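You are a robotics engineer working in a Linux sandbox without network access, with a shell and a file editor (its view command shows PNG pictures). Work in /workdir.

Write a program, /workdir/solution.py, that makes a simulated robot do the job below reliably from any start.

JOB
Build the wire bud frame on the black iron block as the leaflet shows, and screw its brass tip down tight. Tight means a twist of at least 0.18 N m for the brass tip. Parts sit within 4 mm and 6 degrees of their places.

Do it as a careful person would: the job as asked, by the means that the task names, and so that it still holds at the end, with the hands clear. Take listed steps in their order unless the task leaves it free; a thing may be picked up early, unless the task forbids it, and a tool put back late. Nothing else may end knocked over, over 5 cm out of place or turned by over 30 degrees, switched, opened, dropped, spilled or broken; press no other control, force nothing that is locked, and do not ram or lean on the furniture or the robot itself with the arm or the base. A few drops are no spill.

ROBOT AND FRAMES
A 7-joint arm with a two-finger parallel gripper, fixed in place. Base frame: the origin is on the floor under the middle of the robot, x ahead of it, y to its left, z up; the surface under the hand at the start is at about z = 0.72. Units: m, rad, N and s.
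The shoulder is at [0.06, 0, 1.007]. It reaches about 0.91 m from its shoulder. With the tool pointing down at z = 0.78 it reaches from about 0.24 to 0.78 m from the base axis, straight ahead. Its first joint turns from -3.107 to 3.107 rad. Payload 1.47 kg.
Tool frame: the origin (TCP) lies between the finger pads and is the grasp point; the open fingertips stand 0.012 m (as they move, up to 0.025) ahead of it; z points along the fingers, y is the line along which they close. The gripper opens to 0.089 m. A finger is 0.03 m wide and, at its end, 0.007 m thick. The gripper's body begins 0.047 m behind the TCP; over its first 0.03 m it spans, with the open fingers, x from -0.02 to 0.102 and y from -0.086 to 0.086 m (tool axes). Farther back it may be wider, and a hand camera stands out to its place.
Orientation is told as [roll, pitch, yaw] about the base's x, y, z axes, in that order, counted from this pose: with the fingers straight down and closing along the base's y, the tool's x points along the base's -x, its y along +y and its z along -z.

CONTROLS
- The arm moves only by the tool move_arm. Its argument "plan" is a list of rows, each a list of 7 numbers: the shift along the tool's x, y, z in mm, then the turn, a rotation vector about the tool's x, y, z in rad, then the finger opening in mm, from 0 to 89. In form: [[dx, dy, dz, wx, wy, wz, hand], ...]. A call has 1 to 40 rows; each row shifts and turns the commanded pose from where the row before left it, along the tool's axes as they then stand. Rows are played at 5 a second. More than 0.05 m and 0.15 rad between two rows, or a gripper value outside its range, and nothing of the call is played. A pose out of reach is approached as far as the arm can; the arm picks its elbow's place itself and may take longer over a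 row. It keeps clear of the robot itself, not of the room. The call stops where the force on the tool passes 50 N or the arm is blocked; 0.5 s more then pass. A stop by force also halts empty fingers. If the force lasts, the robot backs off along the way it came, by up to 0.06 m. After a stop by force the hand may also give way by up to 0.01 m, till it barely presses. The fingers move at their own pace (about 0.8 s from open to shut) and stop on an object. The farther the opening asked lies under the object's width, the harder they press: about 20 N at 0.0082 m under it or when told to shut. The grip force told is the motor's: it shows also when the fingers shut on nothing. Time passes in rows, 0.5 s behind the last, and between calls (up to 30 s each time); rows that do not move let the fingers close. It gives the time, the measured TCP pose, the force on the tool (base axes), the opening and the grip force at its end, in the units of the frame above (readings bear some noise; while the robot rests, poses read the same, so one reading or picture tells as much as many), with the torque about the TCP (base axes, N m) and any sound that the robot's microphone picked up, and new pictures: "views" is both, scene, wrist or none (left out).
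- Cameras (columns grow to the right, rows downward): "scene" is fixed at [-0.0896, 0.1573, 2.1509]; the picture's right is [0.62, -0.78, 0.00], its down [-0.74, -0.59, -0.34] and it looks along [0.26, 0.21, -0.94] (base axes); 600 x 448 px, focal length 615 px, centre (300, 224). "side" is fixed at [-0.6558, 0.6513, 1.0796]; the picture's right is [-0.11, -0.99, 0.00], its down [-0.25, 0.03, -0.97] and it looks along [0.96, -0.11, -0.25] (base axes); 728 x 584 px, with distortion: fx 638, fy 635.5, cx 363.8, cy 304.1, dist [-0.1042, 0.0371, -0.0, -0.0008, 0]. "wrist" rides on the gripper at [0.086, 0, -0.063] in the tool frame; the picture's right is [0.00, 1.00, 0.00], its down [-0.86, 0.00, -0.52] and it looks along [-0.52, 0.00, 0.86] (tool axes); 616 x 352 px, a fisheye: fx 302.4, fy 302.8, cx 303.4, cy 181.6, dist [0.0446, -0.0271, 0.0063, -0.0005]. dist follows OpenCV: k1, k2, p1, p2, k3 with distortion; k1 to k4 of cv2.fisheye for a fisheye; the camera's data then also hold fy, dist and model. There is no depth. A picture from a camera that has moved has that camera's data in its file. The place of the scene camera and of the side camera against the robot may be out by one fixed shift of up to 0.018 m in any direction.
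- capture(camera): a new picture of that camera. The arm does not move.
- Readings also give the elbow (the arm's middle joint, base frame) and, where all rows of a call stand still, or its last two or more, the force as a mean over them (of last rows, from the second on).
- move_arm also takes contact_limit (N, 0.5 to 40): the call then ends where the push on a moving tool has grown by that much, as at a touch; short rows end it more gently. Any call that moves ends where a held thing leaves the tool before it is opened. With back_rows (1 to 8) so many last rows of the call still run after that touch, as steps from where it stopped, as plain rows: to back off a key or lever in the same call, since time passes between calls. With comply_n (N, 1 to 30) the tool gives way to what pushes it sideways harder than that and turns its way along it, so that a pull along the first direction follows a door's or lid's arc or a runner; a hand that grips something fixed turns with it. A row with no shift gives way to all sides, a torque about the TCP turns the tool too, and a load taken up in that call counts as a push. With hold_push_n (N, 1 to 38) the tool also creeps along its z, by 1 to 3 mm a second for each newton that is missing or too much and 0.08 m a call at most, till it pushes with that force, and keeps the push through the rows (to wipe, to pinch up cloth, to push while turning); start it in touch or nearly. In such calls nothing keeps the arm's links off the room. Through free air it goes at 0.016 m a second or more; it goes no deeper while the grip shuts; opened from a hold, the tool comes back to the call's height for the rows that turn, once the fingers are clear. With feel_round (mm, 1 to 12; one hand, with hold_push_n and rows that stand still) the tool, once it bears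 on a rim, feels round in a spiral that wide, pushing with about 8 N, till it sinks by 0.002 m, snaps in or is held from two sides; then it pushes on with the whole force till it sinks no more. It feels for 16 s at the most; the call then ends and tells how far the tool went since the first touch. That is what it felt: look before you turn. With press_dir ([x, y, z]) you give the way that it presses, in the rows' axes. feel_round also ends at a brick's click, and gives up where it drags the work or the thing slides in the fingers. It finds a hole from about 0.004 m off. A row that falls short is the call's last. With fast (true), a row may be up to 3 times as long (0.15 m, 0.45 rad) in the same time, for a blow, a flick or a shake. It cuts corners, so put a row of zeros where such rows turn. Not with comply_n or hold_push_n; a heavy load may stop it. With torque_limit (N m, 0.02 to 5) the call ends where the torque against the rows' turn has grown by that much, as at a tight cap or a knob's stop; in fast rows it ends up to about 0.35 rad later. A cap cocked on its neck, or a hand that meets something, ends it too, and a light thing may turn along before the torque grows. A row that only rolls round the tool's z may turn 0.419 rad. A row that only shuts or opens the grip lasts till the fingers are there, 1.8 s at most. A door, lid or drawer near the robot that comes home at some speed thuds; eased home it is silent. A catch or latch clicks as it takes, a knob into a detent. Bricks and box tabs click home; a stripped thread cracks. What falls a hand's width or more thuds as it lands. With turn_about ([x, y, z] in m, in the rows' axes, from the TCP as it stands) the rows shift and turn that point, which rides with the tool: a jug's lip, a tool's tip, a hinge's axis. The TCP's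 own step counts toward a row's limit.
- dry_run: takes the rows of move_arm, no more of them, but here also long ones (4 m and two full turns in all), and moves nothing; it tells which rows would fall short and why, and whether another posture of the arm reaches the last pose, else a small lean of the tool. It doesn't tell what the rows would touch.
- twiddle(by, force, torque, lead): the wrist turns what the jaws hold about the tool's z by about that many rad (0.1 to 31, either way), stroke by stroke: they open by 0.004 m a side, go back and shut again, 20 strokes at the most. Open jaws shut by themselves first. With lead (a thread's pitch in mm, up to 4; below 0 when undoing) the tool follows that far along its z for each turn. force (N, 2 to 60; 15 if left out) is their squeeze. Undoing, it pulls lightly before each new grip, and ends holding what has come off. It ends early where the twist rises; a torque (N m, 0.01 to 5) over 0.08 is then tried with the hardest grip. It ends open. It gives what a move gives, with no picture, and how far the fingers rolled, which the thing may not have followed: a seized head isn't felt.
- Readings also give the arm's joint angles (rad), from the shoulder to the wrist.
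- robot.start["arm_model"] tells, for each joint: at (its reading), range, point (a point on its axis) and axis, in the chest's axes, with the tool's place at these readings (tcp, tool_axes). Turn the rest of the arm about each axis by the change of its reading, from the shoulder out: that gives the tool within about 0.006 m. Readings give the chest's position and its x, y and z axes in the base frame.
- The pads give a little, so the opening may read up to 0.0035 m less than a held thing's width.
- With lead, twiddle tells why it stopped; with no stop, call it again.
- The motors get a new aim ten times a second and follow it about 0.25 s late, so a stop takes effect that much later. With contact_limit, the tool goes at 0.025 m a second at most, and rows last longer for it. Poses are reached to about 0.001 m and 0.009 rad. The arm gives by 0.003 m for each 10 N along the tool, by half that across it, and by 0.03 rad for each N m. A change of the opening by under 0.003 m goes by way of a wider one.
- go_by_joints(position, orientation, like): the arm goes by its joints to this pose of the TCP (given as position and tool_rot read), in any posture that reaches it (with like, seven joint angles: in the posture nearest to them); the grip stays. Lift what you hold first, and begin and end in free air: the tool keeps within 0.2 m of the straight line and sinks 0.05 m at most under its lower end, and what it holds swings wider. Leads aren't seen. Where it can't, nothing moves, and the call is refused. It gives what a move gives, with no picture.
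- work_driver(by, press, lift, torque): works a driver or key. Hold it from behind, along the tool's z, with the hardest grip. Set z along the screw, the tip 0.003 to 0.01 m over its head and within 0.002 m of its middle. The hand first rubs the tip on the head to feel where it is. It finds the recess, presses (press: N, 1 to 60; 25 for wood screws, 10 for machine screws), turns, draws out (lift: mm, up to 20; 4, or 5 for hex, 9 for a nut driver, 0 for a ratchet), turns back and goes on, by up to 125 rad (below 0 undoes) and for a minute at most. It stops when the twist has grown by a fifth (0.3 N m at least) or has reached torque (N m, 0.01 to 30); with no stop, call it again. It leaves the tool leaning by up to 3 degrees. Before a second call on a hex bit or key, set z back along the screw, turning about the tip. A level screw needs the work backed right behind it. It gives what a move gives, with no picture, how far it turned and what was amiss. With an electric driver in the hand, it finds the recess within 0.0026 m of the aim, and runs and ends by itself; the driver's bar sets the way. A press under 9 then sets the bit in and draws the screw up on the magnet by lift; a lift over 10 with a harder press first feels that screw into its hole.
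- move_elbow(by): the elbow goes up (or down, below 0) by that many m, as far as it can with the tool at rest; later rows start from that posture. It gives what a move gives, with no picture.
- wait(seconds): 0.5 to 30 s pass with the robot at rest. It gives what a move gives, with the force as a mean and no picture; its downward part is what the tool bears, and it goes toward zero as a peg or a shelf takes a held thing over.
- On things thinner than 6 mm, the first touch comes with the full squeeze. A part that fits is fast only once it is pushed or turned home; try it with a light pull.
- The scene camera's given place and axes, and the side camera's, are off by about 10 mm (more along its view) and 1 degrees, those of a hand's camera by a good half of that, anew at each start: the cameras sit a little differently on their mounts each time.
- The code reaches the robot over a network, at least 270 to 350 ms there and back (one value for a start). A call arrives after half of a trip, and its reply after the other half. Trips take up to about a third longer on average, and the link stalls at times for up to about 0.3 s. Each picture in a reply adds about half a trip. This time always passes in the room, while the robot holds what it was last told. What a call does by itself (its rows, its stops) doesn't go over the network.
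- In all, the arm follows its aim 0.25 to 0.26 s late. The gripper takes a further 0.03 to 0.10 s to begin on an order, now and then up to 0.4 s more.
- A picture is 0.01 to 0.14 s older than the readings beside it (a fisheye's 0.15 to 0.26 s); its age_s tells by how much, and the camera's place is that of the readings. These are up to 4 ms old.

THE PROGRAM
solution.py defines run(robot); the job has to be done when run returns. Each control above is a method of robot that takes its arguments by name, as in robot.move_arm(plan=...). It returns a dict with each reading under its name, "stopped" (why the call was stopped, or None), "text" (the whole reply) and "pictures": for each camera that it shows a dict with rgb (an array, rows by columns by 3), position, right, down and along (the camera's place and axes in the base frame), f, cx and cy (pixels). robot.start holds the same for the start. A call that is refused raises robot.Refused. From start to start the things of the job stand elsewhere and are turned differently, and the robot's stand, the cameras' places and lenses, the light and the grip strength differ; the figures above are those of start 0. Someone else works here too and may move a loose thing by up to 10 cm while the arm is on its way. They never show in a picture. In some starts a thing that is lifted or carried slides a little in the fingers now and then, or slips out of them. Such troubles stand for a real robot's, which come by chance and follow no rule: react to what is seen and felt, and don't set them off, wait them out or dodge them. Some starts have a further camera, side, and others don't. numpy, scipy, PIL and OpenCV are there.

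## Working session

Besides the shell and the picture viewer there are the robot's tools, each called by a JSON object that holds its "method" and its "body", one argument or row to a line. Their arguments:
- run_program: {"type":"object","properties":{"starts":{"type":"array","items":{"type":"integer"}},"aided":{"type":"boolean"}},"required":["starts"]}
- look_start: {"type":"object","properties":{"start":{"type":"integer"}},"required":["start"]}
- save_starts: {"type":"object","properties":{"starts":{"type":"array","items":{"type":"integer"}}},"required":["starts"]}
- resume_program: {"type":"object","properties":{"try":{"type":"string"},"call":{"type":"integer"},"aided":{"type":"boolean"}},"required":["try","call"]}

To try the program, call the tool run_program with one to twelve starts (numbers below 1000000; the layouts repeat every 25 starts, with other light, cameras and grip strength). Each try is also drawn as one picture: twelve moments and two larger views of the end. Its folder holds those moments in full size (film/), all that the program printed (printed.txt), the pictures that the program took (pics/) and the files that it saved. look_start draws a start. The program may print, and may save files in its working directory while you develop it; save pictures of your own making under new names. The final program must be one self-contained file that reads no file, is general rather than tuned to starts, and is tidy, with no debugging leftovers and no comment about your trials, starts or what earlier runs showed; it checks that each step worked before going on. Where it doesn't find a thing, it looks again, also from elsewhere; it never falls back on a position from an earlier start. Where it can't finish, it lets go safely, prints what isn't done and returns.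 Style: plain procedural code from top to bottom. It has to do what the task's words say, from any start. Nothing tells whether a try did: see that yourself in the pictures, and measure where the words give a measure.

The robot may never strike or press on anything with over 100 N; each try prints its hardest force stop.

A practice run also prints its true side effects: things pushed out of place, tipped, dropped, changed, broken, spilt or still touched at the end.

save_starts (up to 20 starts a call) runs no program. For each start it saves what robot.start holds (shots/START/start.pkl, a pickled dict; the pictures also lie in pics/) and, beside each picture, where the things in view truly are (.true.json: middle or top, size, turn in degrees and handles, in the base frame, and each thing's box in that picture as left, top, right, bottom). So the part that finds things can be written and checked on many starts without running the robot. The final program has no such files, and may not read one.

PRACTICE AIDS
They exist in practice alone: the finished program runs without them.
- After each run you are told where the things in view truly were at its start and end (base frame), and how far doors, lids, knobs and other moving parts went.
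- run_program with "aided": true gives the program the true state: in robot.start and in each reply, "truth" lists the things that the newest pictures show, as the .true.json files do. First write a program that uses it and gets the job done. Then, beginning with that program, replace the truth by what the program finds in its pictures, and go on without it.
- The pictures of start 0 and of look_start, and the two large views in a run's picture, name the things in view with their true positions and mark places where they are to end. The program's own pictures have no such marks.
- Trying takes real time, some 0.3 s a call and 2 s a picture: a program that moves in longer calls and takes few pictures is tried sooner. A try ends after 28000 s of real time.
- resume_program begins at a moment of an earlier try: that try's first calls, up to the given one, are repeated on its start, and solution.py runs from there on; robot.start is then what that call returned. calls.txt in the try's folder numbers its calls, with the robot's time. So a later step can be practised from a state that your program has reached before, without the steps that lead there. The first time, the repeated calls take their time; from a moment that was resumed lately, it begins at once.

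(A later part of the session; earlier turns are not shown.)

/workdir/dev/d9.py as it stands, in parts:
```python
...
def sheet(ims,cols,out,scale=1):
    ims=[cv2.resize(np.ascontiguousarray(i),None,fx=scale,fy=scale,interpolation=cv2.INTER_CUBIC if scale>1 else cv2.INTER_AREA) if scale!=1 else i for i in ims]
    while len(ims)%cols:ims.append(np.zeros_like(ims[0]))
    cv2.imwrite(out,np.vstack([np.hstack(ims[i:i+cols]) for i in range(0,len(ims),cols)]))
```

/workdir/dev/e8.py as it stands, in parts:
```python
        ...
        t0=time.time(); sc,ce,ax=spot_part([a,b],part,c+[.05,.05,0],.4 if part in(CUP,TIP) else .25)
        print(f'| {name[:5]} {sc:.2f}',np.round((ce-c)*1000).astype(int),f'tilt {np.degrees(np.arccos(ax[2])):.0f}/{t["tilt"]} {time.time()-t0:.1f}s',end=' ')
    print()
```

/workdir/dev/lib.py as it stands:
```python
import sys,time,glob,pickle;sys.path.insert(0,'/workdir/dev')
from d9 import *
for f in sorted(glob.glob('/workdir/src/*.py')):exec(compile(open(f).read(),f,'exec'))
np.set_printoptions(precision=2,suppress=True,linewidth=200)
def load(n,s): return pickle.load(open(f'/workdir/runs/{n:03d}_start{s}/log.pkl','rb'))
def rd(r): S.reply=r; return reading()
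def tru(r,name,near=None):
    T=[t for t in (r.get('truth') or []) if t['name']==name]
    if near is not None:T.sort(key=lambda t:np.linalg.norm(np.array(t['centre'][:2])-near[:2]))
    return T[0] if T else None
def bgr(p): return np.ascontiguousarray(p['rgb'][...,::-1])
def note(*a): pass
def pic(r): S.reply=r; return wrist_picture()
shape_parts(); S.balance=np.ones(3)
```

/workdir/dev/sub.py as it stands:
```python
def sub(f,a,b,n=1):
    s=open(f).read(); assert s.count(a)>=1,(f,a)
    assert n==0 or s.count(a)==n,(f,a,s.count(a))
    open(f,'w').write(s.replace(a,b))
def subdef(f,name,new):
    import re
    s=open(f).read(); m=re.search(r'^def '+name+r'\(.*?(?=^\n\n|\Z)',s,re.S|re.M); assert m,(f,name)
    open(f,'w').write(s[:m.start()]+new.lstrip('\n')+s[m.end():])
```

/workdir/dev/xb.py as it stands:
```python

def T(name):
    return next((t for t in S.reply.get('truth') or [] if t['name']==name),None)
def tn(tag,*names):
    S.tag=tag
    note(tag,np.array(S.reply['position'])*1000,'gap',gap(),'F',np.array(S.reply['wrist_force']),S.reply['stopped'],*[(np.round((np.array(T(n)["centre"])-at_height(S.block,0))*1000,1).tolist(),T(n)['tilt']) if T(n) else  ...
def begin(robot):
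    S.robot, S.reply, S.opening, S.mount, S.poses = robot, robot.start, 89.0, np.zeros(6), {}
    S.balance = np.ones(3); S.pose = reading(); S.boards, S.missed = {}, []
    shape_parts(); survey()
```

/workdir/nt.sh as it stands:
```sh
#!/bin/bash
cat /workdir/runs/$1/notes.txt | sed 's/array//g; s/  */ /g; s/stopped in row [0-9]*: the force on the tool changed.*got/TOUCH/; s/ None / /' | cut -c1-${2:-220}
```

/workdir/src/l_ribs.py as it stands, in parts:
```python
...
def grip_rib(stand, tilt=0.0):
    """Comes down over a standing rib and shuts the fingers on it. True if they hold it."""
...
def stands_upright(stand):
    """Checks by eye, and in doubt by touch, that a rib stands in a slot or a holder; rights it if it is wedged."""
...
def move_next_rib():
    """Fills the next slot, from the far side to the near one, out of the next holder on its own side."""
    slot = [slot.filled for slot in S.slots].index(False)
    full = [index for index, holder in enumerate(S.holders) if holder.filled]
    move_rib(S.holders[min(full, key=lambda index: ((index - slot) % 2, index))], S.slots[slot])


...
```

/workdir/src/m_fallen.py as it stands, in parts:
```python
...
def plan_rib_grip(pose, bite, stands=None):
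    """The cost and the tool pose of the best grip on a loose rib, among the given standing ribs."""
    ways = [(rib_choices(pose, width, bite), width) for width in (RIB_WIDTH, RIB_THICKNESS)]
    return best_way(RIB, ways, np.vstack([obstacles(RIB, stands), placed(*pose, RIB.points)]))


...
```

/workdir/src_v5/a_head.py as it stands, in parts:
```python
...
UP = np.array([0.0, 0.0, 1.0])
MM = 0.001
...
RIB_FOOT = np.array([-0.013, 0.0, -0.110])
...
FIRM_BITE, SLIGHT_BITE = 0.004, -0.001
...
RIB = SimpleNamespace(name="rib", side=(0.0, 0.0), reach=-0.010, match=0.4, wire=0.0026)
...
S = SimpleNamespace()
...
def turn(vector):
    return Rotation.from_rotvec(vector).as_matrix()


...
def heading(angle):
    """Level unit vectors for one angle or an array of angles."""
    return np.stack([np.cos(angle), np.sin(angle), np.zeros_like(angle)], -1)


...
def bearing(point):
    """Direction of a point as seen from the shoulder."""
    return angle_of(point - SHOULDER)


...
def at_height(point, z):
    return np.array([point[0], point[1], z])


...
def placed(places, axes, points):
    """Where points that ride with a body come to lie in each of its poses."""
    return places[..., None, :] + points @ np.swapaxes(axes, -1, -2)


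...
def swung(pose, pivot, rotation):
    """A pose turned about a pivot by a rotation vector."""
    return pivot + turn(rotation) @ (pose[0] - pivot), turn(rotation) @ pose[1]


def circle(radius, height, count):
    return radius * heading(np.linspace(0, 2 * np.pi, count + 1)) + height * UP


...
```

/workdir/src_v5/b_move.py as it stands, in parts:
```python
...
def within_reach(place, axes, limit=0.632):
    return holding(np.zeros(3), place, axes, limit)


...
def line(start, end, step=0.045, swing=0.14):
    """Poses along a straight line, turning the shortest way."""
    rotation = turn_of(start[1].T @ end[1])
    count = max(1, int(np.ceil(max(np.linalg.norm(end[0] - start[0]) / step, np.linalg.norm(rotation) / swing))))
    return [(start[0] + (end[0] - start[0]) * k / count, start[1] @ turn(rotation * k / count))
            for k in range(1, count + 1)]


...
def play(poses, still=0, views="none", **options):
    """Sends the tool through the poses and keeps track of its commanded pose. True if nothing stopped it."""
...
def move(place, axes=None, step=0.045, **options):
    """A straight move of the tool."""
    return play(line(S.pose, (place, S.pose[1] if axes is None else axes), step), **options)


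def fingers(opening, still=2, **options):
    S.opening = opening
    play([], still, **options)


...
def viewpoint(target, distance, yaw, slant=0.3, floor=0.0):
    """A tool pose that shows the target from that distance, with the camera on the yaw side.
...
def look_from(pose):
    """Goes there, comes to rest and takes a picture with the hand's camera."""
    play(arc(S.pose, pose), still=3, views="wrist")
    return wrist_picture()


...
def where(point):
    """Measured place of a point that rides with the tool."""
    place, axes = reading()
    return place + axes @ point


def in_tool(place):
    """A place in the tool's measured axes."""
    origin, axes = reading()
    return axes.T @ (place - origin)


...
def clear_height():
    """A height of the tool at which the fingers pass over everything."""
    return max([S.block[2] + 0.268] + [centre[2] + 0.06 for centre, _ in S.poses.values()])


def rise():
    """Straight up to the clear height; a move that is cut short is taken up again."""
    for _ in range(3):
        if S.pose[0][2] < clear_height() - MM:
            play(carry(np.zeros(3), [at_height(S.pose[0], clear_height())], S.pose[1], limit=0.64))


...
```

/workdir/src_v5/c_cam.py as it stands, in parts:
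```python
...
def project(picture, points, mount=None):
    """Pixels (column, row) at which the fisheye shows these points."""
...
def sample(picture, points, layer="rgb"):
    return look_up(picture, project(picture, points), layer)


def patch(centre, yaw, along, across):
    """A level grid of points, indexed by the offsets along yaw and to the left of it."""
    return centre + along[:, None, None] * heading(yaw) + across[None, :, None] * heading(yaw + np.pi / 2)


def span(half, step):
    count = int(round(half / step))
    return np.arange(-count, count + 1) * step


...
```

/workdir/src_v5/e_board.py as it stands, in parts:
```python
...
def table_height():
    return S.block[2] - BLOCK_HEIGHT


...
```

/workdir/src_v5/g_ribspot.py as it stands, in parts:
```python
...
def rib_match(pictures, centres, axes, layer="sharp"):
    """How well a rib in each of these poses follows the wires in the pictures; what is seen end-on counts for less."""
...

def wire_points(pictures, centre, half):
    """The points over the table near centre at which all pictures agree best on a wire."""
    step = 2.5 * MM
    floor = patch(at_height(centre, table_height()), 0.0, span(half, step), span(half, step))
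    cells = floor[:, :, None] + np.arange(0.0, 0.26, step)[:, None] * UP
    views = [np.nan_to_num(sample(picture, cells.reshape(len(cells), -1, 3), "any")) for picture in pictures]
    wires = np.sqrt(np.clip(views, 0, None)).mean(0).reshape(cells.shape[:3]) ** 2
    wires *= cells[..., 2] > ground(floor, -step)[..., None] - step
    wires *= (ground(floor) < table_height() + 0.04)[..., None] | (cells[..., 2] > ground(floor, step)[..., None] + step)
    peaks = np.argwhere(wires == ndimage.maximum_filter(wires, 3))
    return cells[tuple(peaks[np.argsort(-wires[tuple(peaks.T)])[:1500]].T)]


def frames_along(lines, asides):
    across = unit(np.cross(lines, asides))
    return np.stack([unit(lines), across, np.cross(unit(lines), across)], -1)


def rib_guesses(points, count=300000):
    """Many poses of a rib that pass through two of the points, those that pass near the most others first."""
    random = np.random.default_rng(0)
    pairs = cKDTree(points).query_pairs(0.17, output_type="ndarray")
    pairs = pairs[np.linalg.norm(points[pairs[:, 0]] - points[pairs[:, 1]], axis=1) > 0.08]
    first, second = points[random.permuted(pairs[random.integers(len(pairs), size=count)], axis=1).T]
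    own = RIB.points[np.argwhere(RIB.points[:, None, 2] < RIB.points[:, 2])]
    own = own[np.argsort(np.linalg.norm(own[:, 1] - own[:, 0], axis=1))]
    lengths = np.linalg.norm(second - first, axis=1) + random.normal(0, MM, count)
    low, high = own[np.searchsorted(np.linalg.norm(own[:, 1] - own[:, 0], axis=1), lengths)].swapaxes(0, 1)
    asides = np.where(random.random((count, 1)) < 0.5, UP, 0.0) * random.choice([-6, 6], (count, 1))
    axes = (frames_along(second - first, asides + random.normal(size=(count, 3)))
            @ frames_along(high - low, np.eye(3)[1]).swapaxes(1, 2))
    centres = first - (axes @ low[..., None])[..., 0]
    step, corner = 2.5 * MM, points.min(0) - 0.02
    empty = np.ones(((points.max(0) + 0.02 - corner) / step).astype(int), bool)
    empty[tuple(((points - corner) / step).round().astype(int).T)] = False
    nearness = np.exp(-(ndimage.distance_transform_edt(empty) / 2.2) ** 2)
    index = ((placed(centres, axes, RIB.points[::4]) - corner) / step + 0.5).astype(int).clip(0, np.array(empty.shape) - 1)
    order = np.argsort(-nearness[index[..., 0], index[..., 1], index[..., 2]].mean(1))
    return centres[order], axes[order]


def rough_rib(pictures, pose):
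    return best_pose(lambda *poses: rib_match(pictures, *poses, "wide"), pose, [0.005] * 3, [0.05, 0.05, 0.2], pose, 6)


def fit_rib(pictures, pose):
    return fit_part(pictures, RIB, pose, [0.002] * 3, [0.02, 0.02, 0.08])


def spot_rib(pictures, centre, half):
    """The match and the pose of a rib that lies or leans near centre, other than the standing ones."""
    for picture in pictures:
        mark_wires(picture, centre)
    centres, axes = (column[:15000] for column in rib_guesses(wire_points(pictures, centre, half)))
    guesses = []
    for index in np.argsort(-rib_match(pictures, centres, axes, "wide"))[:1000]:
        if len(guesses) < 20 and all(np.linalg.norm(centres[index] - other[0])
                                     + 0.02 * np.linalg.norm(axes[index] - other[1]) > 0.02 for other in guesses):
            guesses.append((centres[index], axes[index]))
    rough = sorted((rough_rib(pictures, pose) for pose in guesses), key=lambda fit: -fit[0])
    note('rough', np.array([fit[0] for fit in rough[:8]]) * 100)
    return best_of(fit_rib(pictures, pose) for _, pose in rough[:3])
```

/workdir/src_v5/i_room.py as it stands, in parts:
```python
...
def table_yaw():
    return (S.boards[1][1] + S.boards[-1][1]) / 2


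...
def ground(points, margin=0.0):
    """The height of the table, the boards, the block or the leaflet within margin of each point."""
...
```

View /tmp/a.png

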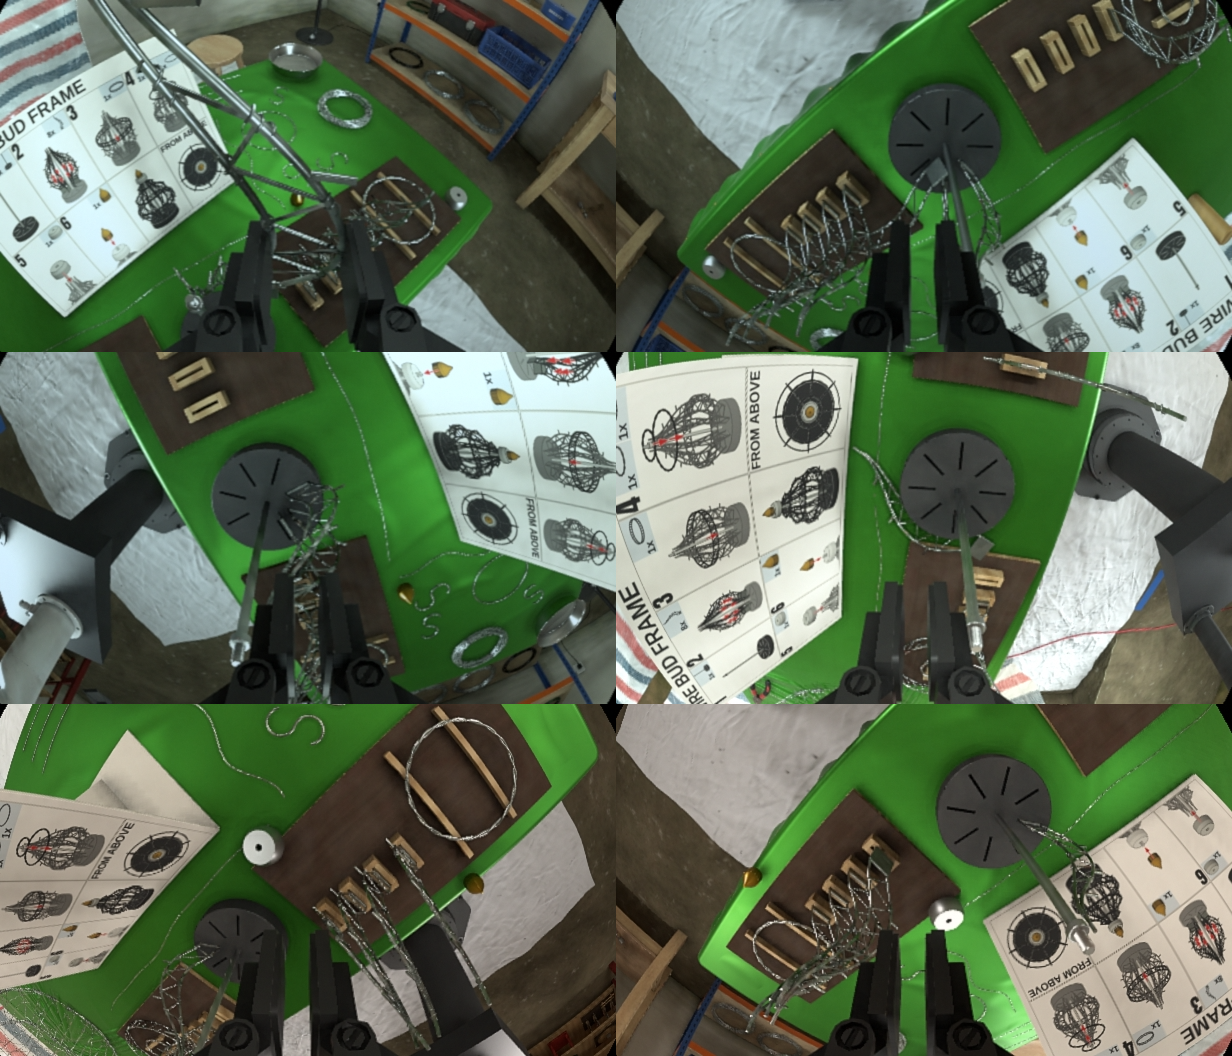

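```bash
cd /workdir && cat > /tmp/t3.py <<'EOF'
exec(open('dev/lib.py').read())
for s,a,b in ((242,87,135),(244,79,150)):
    L=load(38,s)
    print(s,[(i,r['tag'],round(r['finger_gap']*1000,1),np.round(np.array(r['position'])*1000).astype(int).tolist(), 'thud' in r['text']) for i,r in enumerate(L[a:b],a) if r['tag'] in('closed',) or 'thud' in r['text']])
EOF
python3 /tmp/t3.py; cat dev/d9.py | head -30; ls dev
```

```text
242 [(91, 'closed', 7.1, [566, 239, 899], False), (92, 'closed', 16.1, [566, 239, 899], False), (93, 'closed', 16.1, [565, 239, 1019], False), (98, 'closed', 7.6, [567, 240, 898], False), (99, 'closed', 16.5, [567, 242, 898], False), (100, 'closed', 16.5, [567, 242, 1018], False), (105, 'closed', 7.8, [565, 239, 898], False), (106, 'closed', 16.3, [565, 240, 898], False), (107, 'closed', 16.3, [565, 240, 1019], False), (112, 'closed', 3.0, [564, 284, 899], False), (126, 'closed', 3.1, [574, -171, 898], False)]
244 [(82, 'closed', 14.9, [616, -111, 903], False), (83, 'closed', 15.9, [616, -111, 903], False), (84, 'closed', 15.9, [617, -113, 1014], False), (88, 'closed', 3.2, [617, -112, 899], False), (101, 'closed', 3.1, [605, 266, 895], False), (114, 'closed', 2.7, [620, -155, 894], False), (128, 'closed', 2.8, [602, 305, 899], False), (142, 'closed', 2.9, [620, -199, 897], False)]
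import sys;sys.path.insert(0,'/workdir/dev')
import pickle,numpy as np,cv2
S9=[0,1,2,3,5,6,7,8,9,12,13,14]
def L9(s): return pickle.load(open(f'/workdir/runs/009_start{s}/log.pkl','rb'))
def sheet(ims,cols,out,scale=1):
    ims=[cv2.resize(np.ascontiguousarray(i),None,fx=scale,fy=scale,interpolation=cv2.INTER_CUBIC if scale>1 else cv2.INTER_AREA) if scale!=1 else i for i in ims]
    while len(ims)%cols:ims.append(np.zeros_like(ims[0]))
    cv2.imwrite(out,np.vstack([np.hstack(ims[i:i+cols]) for i in range(0,len(ims),cols)]))
_res.py
ba0.py
base0.py
cal9.pkl
cal9.py
camu.py
d9.py
dbg.py
e1.py
e2.py
e3.py
e4.py
e5.py
e6.py
e7.py
e8.py
ev.sh
known.py
lib.py
mkres.py
mkset.py
mont.py
q1.py
q2.py
r1.py
r2.py
r3.py
r4.py
r5.py
r6.py
r7.py
r8.py
ribgt.pkl
ribset.pkl
s1.py
s2.py
s3.py
s4.py
s5.py
s6.py
sc.sh
solids.pkl
sub.py
t1.py
u1.py
u2.py
u3.py
u4.py
u5.py
u6.py
u7.py
v1.py
v2.py
v3.py
v4.py
v5.py
w1.py
w10.py
w11.py
w12.py
w13.py
w14.py
w2.py
w3.py
w4.py
w5.py
w6.py
w7.py
w8.py
w9.py
x1.py
x10.py
x11.py
x12.py
x13.py
x14.py
x15.py
x16.py
x2.py
x3.py
x4.py
x5.py
x6.py
x7.py
x8.py
x9.py
xb.py
```

```bash
cd /workdir && cat > /tmp/e3.py <<'EOF'
exec(open('dev/sub.py').read())
f='src/g_ribspot.py'
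subdef(f,'wire_points','''def wire_points(pictures, centre, half):
    """The points over the table near centre at which all pictures agree best on a wire."""
    step = 2.5 * MM
    floor = patch(at_height(centre, table_height()), 0.0, span(half, step), span(half, step))
    heights = np.arange(0.0, 0.26, step)
    wires = np.dstack([np.mean([np.sqrt(np.nan_to_num(sample(picture, floor + height * UP, "any")).clip(0))
                                for picture in pictures], 0) ** 2 for height in heights])
    under, near = (ground(floor, margin)[..., None] - table_height() for margin in (-step, step))
    wires *= (heights > under - step) & ((ground(floor)[..., None] < table_height() + 0.04) | (heights > near + step))
    peaks = np.argwhere(wires == ndimage.maximum_filter(wires, 3))
    rows, columns, levels = peaks[np.argsort(-wires[tuple(peaks.T)])[:1500]].T
    return floor[rows, columns] + heights[levels, None] * UP


def best_rated(rating, centres, axes, count):
    """The best of many poses, which are rated a few thousand at a time."""
    ratings = [rating(centres[first:first + 3000], axes[first:first + 3000]) for first in range(0, len(centres), 3000)]
    order = np.argsort(-np.concatenate(ratings))[:count]
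    return centres[order], axes[order]
''')
sub(f,'''    """Many poses of a rib that pass through two of the points, those that pass near the most others first."""''',
      '''    """Of many poses of a rib that pass through two of the points, those that pass near the most others."""''')
sub(f,'''    index = ((placed(centres, axes, RIB.points[::4]) - corner) / step + 0.5).astype(int).clip(0, np.array(empty.shape) - 1)
    order = np.argsort(-nearness[index[..., 0], index[..., 1], index[..., 2]].mean(1))
    return centres[order], axes[order]
''','''
    def rating(*poses):
        cells = ((placed(*poses, RIB.points[::4]) - corner) / step + 0.5).astype(int).clip(0, np.array(empty.shape) - 1)
        return nearness[tuple(cells.T)].mean(0)

    return best_rated(rating, centres, axes, 15000)
''')
sub(f,'''    centres, axes = (column[:15000] for column in rib_guesses(wire_points(pictures, centre, half)))
    guesses = []
    for index in np.argsort(-rib_match(pictures, centres, axes, "wide"))[:1000]:
        if len(guesses) < 20 and all(np.linalg.norm(centres[index] - other[0])
                                     + 0.02 * np.linalg.norm(axes[index] - other[1]) > 0.02 for other in guesses):
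            guesses.append((centres[index], axes[index]))
''','''    many, guesses = rib_guesses(wire_points(pictures, centre, half)), []
    for guess in zip(*best_rated(lambda *poses: rib_match(pictures, *poses, "wide"), *many, 1000)):
        if len(guesses) < 20 and all(np.linalg.norm(guess[0] - other[0])
                                     + 0.02 * np.linalg.norm(guess[1] - other[1]) > 0.02 for other in guesses):
            guesses.append(guess)
''')
EOF
python3 /tmp/e3.py; cat > /tmp/t2.py <<'EOF'
exec(open('dev/lib.py').read())
import resource, tracemalloc
for s,k0 in ((241,0),(236,4)):
    L=load(38,s)
    idx=[i for i,r in enumerate(L) if r['tag']=='ribsearch' and r.get('pictures')][k0:k0+4]
    for k,v in L[idx[0]]['state'].items(): setattr(S,k,v)
    P=[pic(L[i]) for i in idx]
    place=at_height(S.fallen + 0.06 * heading(table_yaw()), table_height() + 0.03)
    tracemalloc.start(); t=time.time()
    r=spot_rib(P,place,0.26); print(r[0],r[1][0]*1000,tracemalloc.get_traced_memory()[1]/1e6,time.time()-t); tracemalloc.stop()
EOF
python3 /tmp/t2.py
cat > dev/x17.py <<'EOF'

def side_view(target, yaw, tilt=0.35, distance=0.38):
    place, axes = viewpoint(target, distance, yaw, 0.55)
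    place, axes = swung((place, axes), target, heading(yaw + np.pi / 2) * tilt)
    sight = axes @ np.array([-np.sin(0.55), 0, np.cos(0.55)])
    place = place - sight * max(0.0, clear_height() - place[2]) / max(-sight[2], 0.3)
    return within_reach(place, axes)

def make_leaner(h):
    assert stands_upright(h) and grip_rib(h)
    foot = in_tool(h.foot)
    away = h.side * heading(h.yaw + np.pi / 2)
    move(S.pose[0] + 0.0195 * UP, step=0.005)
    move(S.pose[0] + 0.006 * away + X.rng.uniform(-0.006, 0.006) * heading(h.yaw), step=0.005)
    play(line(S.pose, swung(S.pose, where(foot), np.cross(UP, away) * 0.09), 0.005), still=2)
    axes = turn(np.cross(UP, away) * 0.165) @ turn(UP * h.yaw)
    guess = where(foot) - MM * UP - axes @ RIB_FOOT, axes
    fingers(14.0, 4); rise(); h.filled = False; S.fallen = h.foot; S.opening = 10.0
    fall = at_height(S.fallen + 0.06 * heading(table_yaw()), table_height() + 0.03)
    S.tag = 'std'
    P = [look_from(viewpoint(fall, 0.36, yaw, 0.55, clear_height())) for yaw in bearing(fall) + np.array([2.0, 0.7, -0.7, -2.0])]
    target = at_height(h.foot, table_height() + 0.12)
    S.tag = 'side'
    P += [look_from(side_view(target, table_yaw() + yaw)) for yaw in (-2.3, -1.9, -1.5, -1.1, -0.7, 0.7, 1.1, 1.5, 1.9, 2.3)]
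    score, pose = fit_rib(P[4:], rough_rib(P[4:], guess)[1])
    note('LEANER', score, pose[0] * 1000, pose[1][:, 1], (pose[0] - guess[0]) * 1000, [(t['centre'], t['tilt']) for t in S.reply.get('truth') or [] if t['name'] == 'wire rib' and t['tilt'] > 2])
    S.truepose = pose; S.tag = 'truepose'; play([], 1)
    for bite, stands in ((FIRM_BITE, None), (FIRM_BITE, [])):
        plan_rib_grip(pose, bite, stands)

X = SimpleNamespace()
def find_small_parts(): pass
def run(robot):
    X.rng = np.random.default_rng(int(robot.start['pictures']['wrist']['rgb'].sum()))
    begin(robot)
    for _ in range(int(X.rng.integers(0, 5))): move_next_rib()
    make_leaner(next(h for h in S.holders if h.filled))
EOF
./mk.sh src/z_run.py dev/xb.py dev/x17.py
```

```text
0.655131414690636 [472.55 521.1  727.71] 419.687071 17.844815254211426
0.3692986783384911 [360.55 466.8  823.45] 428.908815 14.55508303642273
```

```bash
cd /workdir && cat > /tmp/e4.py <<'EOF'
exec(open('dev/sub.py').read())
f='src/g_ribspot.py'
sub(f,'''    empty = np.ones(((points.max(0) + 0.02 - corner) / step).astype(int), bool)
    empty[tuple(((points - corner) / step).round().astype(int).T)] = False
    nearness = np.exp(-(ndimage.distance_transform_edt(empty) / 2.2) ** 2)
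''','''    nearness = np.zeros(((points.max(0) + 0.02 - corner) / step).astype(int), np.float32)
    blob = np.exp(-(np.mgrid[-5:6, -5:6, -5:6] ** 2).sum(0) / 2.2 ** 2)
    for cell in ((points - corner) / step).round().astype(int):
        zone = tuple(slice(index - 5, index + 6) for index in cell)
        nearness[zone] = np.maximum(nearness[zone], blob)
''')
sub(f,"np.array(empty.shape) - 1","np.array(nearness.shape) - 1")
EOF
python3 /tmp/e4.py; python3 /tmp/t2.py; ./mk.sh src/z_run.py dev/xb.py dev/x17.py
```

```text
0.655131414690636 [472.55 521.1  727.71] 177.403826 15.810078144073486
0.3692986783384911 [360.55 466.8  823.45] 175.96224 14.21028447151184
```

{"method": "run_program", "body": {
  "starts": [200,201,202,203,204,205],
  "aided": true
}}

```text
start 200: the program ran to its end; ended at 114 s after 35 calls; force stops 0; side effects: none; picture: runs/039_start200/film.png
truly, at the start (base frame, m): iron block middle [0.286, 0.505, 0.848], turned -48.0 degrees; wire rib middle [0.159, 0.568, 0.846], turned 44.0 degrees; wire rib middle [0.13, 0.598, 0.846], turned 44.0 degrees; wire rib middle [0.101, 0.629, 0.846], turned 44.0 degrees; wire rib middle [0.072, 0.659, 0.846], turned 44.0 degrees; wire rib middle [0.346, 0.391, 0.846], turned 45.0 degrees; wire rib middle [0.375, 0.362, 0.846], turned 45.0 degrees; wire rib middle [0.405, 0.332, 0.846], turned 45.0 degrees; wire rib middle [0.435, 0.302, 0.846], turned 45.0 degrees; woven wire band middle [-0.003, 0.749, 0.74], turned -46.0 degrees; large twisted hoop middle [0.523, 0.225, 0.744], turned -45.0 degrees; small twisted hoop middle [-0.003, 0.749, 0.744], turned -46.0 degrees; crown cup middle [0.666, 0.132, 0.731], turned 139.0 degrees; brass tip middle [0.415, 0.17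, 0.742], turned -37.0 degrees; parts board middle [0.059, 0.684, 0.733], turned -46.0 degrees
truly, at the end (base frame, m): iron block middle [0.286, 0.505, 0.848], turned -48.0 degrees; wire rib middle [0.14, 0.594, 0.86], turned 47.0 degrees; wire rib middle [0.129, 0.6, 0.846], turned 44.0 degrees; wire rib middle [0.101, 0.629, 0.846], turned 44.0 degrees; wire rib middle [0.072, 0.659, 0.846], turned 44.0 degrees; wire rib middle [0.346, 0.391, 0.846], turned 45.0 degrees; wire rib middle [0.375, 0.362, 0.846], turned 45.0 degrees; wire rib middle [0.405, 0.332, 0.846], turned 45.0 degrees; wire rib middle [0.435, 0.302, 0.846], turned 45.0 degrees; woven wire band middle [-0.003, 0.749, 0.74], turned -46.0 degrees; large twisted hoop middle [0.523, 0.225, 0.744], turned -45.0 degrees; small twisted hoop middle [-0.003, 0.749, 0.744], turned -46.0 degrees; crown cup middle [0.666, 0.132, 0.731], turned 139.0 degrees; brass tip middle [0.415, 0.17, 0.742], turned -37.0 degrees; parts board middle [0.059, 0.684, 0.733], turned -46.0 degrees

start 201: the program ran to its end; ended at 147 s after 51 calls; force stops 0; side effects: none; picture: runs/039_start201/film.png
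truly, at the start (base frame, m): iron block middle [0.463, 0.337, 0.848], turned -54.0 degrees; wire rib middle [0.348, 0.447, 0.846], turned 44.0 degrees; wire rib middle [0.319, 0.477, 0.846], turned 44.0 degrees; wire rib middle [0.29, 0.507, 0.846], turned 44.0 degrees; wire rib middle [0.261, 0.537, 0.846], turned 44.0 degrees; wire rib middle [0.57, 0.233, 0.846], turned 43.0 degrees; wire rib middle [0.599, 0.202, 0.846], turned 43.0 degrees; wire rib middle [0.627, 0.171, 0.846], turned 43.0 degrees; wire rib middle [0.656, 0.14, 0.846], turned 43.0 degrees; woven wire band middle [0.184, 0.627, 0.74], turned -46.0 degrees; large twisted hoop middle [0.741, 0.061, 0.744], turned -47.0 degrees; small twisted hoop middle [0.184, 0.627, 0.744], turned -46.0 degrees; crown cup middle [0.734, 0.068, 0.74], turned -47.0 degrees; brass tip middle [0.751, 0.338, 0.738], turned -162.0 degrees; long piece of binding wire middle [0.469, 0.533, 0.721]; parts board middle [0.687, 0.119, 0.733], turned -47.0 degrees
truly, at the end (base frame, m): iron block middle [0.463, 0.337, 0.848], turned -54.0 degrees; wire rib middle [0.469, 0.392, 0.843], turned 81.0 degrees; wire rib middle [0.319, 0.477, 0.846], turned 44.0 degrees; wire rib middle [0.29, 0.507, 0.846], turned 44.0 degrees; wire rib middle [0.26, 0.537, 0.846], turned 44.0 degrees; wire rib middle [0.594, 0.197, 0.86], turned 30.0 degrees; wire rib middle [0.606, 0.194, 0.846], turned 43.0 degrees; wire rib middle [0.627, 0.171, 0.846], turned 43.0 degrees; wire rib middle [0.656, 0.141, 0.846], turned 43.0 degrees; woven wire band middle [0.184, 0.627, 0.74], turned -46.0 degrees; large twisted hoop middle [0.741, 0.061, 0.744], turned -47.0 degrees; small twisted hoop middle [0.184, 0.627, 0.744], turned -46.0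 degrees; crown cup middle [0.734, 0.068, 0.74], turned -47.0 degrees; brass tip middle [0.751, 0.338, 0.738], turned -162.0 degrees

start 202: the program ran to its end; ended at 150 s after 50 calls; force stops 0; side effects: none; picture: runs/039_start202/film.png
truly, at the start (base frame, m): iron block middle [0.661, -0.025, 0.848], turned -83.0 degrees; wire rib middle [0.625, 0.106, 0.846], turned 0.0 degrees; wire rib middle [0.625, 0.148, 0.846], turned 0.0 degrees; wire rib middle [0.625, 0.19, 0.846], turned 0.0 degrees; wire rib middle [0.625, 0.232, 0.846], turned 0.0 degrees; wire rib middle [0.615, -0.155, 0.846], turned 2.0 degrees; wire rib middle [0.617, -0.197, 0.846], turned 2.0 degrees; wire rib middle [0.618, -0.239, 0.846], turned 2.0 degrees; wire rib middle [0.62, -0.281, 0.846], turned 2.0 degrees; woven wire band middle [0.633, 0.349, 0.74], turned -90.0 degrees; large twisted hoop middle [0.632, -0.397, 0.744], turned -88.0 degrees; small twisted hoop middle [0.633, 0.349, 0.744], turned -90.0 degrees; crown cup middle [0.524, -0.596, 0.731], turned 3.0 degrees; brass tip middle [0.581, -0.525, 0.742], turned 103.0 degrees; parts board middle [0.629, -0.317, 0.733], turned -88.0 degrees
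truly, at the end (base frame, m): iron block middle [0.661, -0.025, 0.848], turned -83.0 degrees; wire rib middle [0.716, -0.019, 0.843], turned 7.0 degrees; wire rib middle [0.625, 0.148, 0.846], turned 0.0 degrees; wire rib middle [0.625, 0.19, 0.846], turned 0.0 degrees; wire rib middle [0.625, 0.232, 0.846], turned 0.0 degrees; wire rib middle [0.605, -0.197, 0.86], turned -9.0 degrees; wire rib middle [0.617, -0.208, 0.846], turned 2.0 degrees; wire rib middle [0.618, -0.239, 0.846], turned 2.0 degrees; wire rib middle [0.62, -0.281, 0.846], turned 2.0 degrees; woven wire band middle [0.633, 0.349, 0.74], turned -90.0 degrees; large twisted hoop middle [0.632, -0.397, 0.744], turned -88.0 degrees; small twisted hoop middle [0.633, 0.349, 0.744], turned -90.0 degrees; crown cup middle [0.524, -0.596, 0.731], turned 3.0 degrees; brass tip middle [0.581, -0.525, 0.742], turned 103.0 degrees; long piece of binding wire middle [0.759, 0.095, 0.721]; parts board middle [0.633, 0.259, 0.733], turned -90.0 degrees

start 203: the program ran to its end; ended at 146 s after 48 calls; force stops 0; side effects: none; picture: runs/039_start203/film.png
truly, at the start (base frame, m): iron block middle [0.298, 0.452, 0.848], turned -138.0 degrees; wire rib middle [0.23, 0.587, 0.846], turned 45.0 degrees; wire rib middle [0.2, 0.616, 0.846], turned 45.0 degrees; wire rib middle [0.171, 0.646, 0.846], turned 45.0 degrees; wire rib middle [0.141, 0.676, 0.846], turned 45.0 degrees; wire rib middle [0.41, 0.385, 0.846], turned 45.0 degrees; wire rib middle [0.44, 0.355, 0.846], turned 45.0 degrees; wire rib middle [0.469, 0.325, 0.846], turned 45.0 degrees; wire rib middle [0.499, 0.295, 0.846], turned 45.0 degrees; woven wire band middle [0.064, 0.765, 0.74], turned -45.0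 degrees; large twisted hoop middle [0.587, 0.218, 0.744], turned -45.0 degrees; small twisted hoop middle [0.064, 0.765, 0.744], turned -45.0 degrees; crown cup middle [0.507, 0.455, 0.738], turned 151.0 degrees; brass tip middle [0.763, 0.152, 0.738], turned 43.0 degrees
truly, at the end (base frame, m): iron block middle [0.298, 0.452, 0.848], turned -138.0 degrees; wire rib middle [0.3, 0.506, 0.843], turned 87.0 degrees; wire rib middle [0.2, 0.617, 0.846], turned 45.0 degrees; wire rib middle [0.17, 0.646, 0.846], turned 45.0 degrees; wire rib middle [0.141, 0.676, 0.846], turned 45.0 degrees; wire rib middle [0.431, 0.348, 0.86], turned 33.0 degrees; wire rib middle [0.448, 0.347, 0.846], turned 45.0 degrees; wire rib middle [0.469, 0.325, 0.846], turned 45.0 degrees; wire rib middle [0.499, 0.295, 0.846], turned 45.0 degrees; woven wire band middle [0.064, 0.765, 0.74], turned -45.0 degrees; large twisted hoop middle [0.587, 0.218, 0.744], turned -45.0 degrees; small twisted hoop middle [0.064, 0.765, 0.744], turned -45.0 degrees; crown cup middle [0.507, 0.455, 0.738], turned 151.0 degrees; brass tip middle [0.763, 0.152, 0.738], turned 43.0 degrees

start 204: the program ran to its end; ended at 208 s after 79 calls; force stops 0; side effects: none; picture: runs/039_start204/film.png
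truly, at the start (base frame, m): iron block middle [0.594, 0.02, 0.848], turned -90.0 degrees; wire rib middle [0.551, 0.169, 0.846], turned -2.0 degrees; wire rib middle [0.553, 0.211, 0.846], turned -2.0 degrees; wire rib middle [0.554, 0.253, 0.846], turned -2.0 degrees; wire rib middle [0.556, 0.295, 0.846], turned -2.0 degrees; wire rib middle [0.563, -0.11, 0.846], turned -1.0 degrees; wire rib middle [0.563, -0.152, 0.846], turned -1.0 degrees; wire rib middle [0.562, -0.194, 0.846], turned -1.0 degrees; wire rib middle [0.561, -0.236, 0.846], turned -1.0 degrees; woven wire band middle [0.568, 0.412, 0.74], turned -92.0 degrees; large twisted hoop middle [0.567, -0.352, 0.744], turned -91.0 degrees; small twisted hoop middle [0.568, 0.412, 0.744], turned -92.0 degrees; crown cup middle [0.58, -0.528, 0.731], turned -71.0 degrees; brass tip middle [0.46, -0.533, 0.738], turned 49.0 degrees; parts board middle [0.568, -0.272, 0.733], turned -91.0 degrees
truly, at the end (base frame, m): iron block middle [0.594, 0.02, 0.848], turned -90.0 degrees; wire rib middle [0.633, 0.059, 0.843], turned 45.0 degrees; wire rib middle [0.594, 0.075, 0.843], turned 90.0 degrees; wire rib middle [0.554, 0.253, 0.846], turned -2.0 degrees; wire rib middle [0.556, 0.295, 0.846], turned -2.0 degrees; wire rib middle [0.65, 0.02, 0.843], turned 0.0 degrees; wire rib middle [0.553, -0.193, 0.86], turned -10.0 degrees; wire rib middle [0.562, -0.205, 0.846], turned -1.0 degrees; wire rib middle [0.561, -0.235, 0.846], turned -1.0 degrees; woven wire band middle [0.568, 0.412, 0.74], turned -92.0 degrees; large twisted hoop middle [0.567, -0.352, 0.744], turned -91.0 degrees; small twisted hoop middle [0.568, 0.412, 0.744], turned -92.0 degrees; crown cup middle [0.58, -0.528, 0.731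], turned -71.0 degrees; brass tip middle [0.46, -0.533, 0.738], turned 49.0 degrees; parts board middle [0.568, -0.272, 0.733], turned -91.0 degrees

start 205: the program ran to its end; ended at 146 s after 48 calls; force stops 0; side effects: none; picture: runs/039_start205/film.png
truly, at the start (base frame, m): iron block middle [0.632, 0.023, 0.848], turned -1.0 degrees; wire rib middle [0.668, 0.157, 0.846], turned 3.0 degrees; wire rib middle [0.665, 0.199, 0.846], turned 3.0 degrees; wire rib middle [0.663, 0.241, 0.846], turned 3.0 degrees; wire rib middle [0.66, 0.283, 0.846], turned 3.0 degrees; wire rib middle [0.665, -0.115, 0.846], turned 1.0 degrees; wire rib middle [0.666, -0.157, 0.846], turned 1.0 degrees; wire rib middle [0.666, -0.199, 0.846], turned 1.0 degrees; wire rib middle [0.667, -0.241, 0.846], turned 1.0 degrees; woven wire band middle [0.661, 0.401, 0.74], turned -87.0 degrees; large twisted hoop middle [0.676, -0.358, 0.744], turned -89.0 degrees; small twisted hoop middle [0.661, 0.401, 0.744], turned -87.0 degrees; crown cup middle [0.769, -0.118, 0.74], turned 49.0 degrees; brass tip middle [0.59, -0.134, 0.747], turned 97.0 degrees; parts board middle [0.667, 0.311, 0.733], turned -87.0 degrees
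truly, at the end (base frame, m): iron block middle [0.632, 0.023, 0.848], turned -1.0 degrees; wire rib middle [0.674, 0.059, 0.843], turned 44.0 degrees; wire rib middle [0.665, 0.199, 0.846], turned 3.0 degrees; wire rib middle [0.663, 0.241, 0.846], turned 3.0 degrees; wire rib middle [0.66, 0.283, 0.846], turned 3.0 degrees; wire rib middle [0.658, -0.157, 0.86], turned -9.0 degrees; wire rib middle [0.666, -0.169, 0.846], turned 1.0 degrees; wire rib middle [0.666, -0.199, 0.846], turned 1.0 degrees; wire rib middle [0.667, -0.241, 0.846], turned 1.0 degrees; woven wire band middle [0.661, 0.401, 0.74], turned -87.0 degrees; large twisted hoop middle [0.676, -0.358, 0.744], turned -89.0 degrees; small twisted hoop middle [0.661, 0.401, 0.744], turned -87.0 degrees; crown cup middle [0.769, -0.118, 0.74], turned 49.0 degrees; brass tip middle [0.59, -0.134, 0.747], turned 97.0 degrees
```

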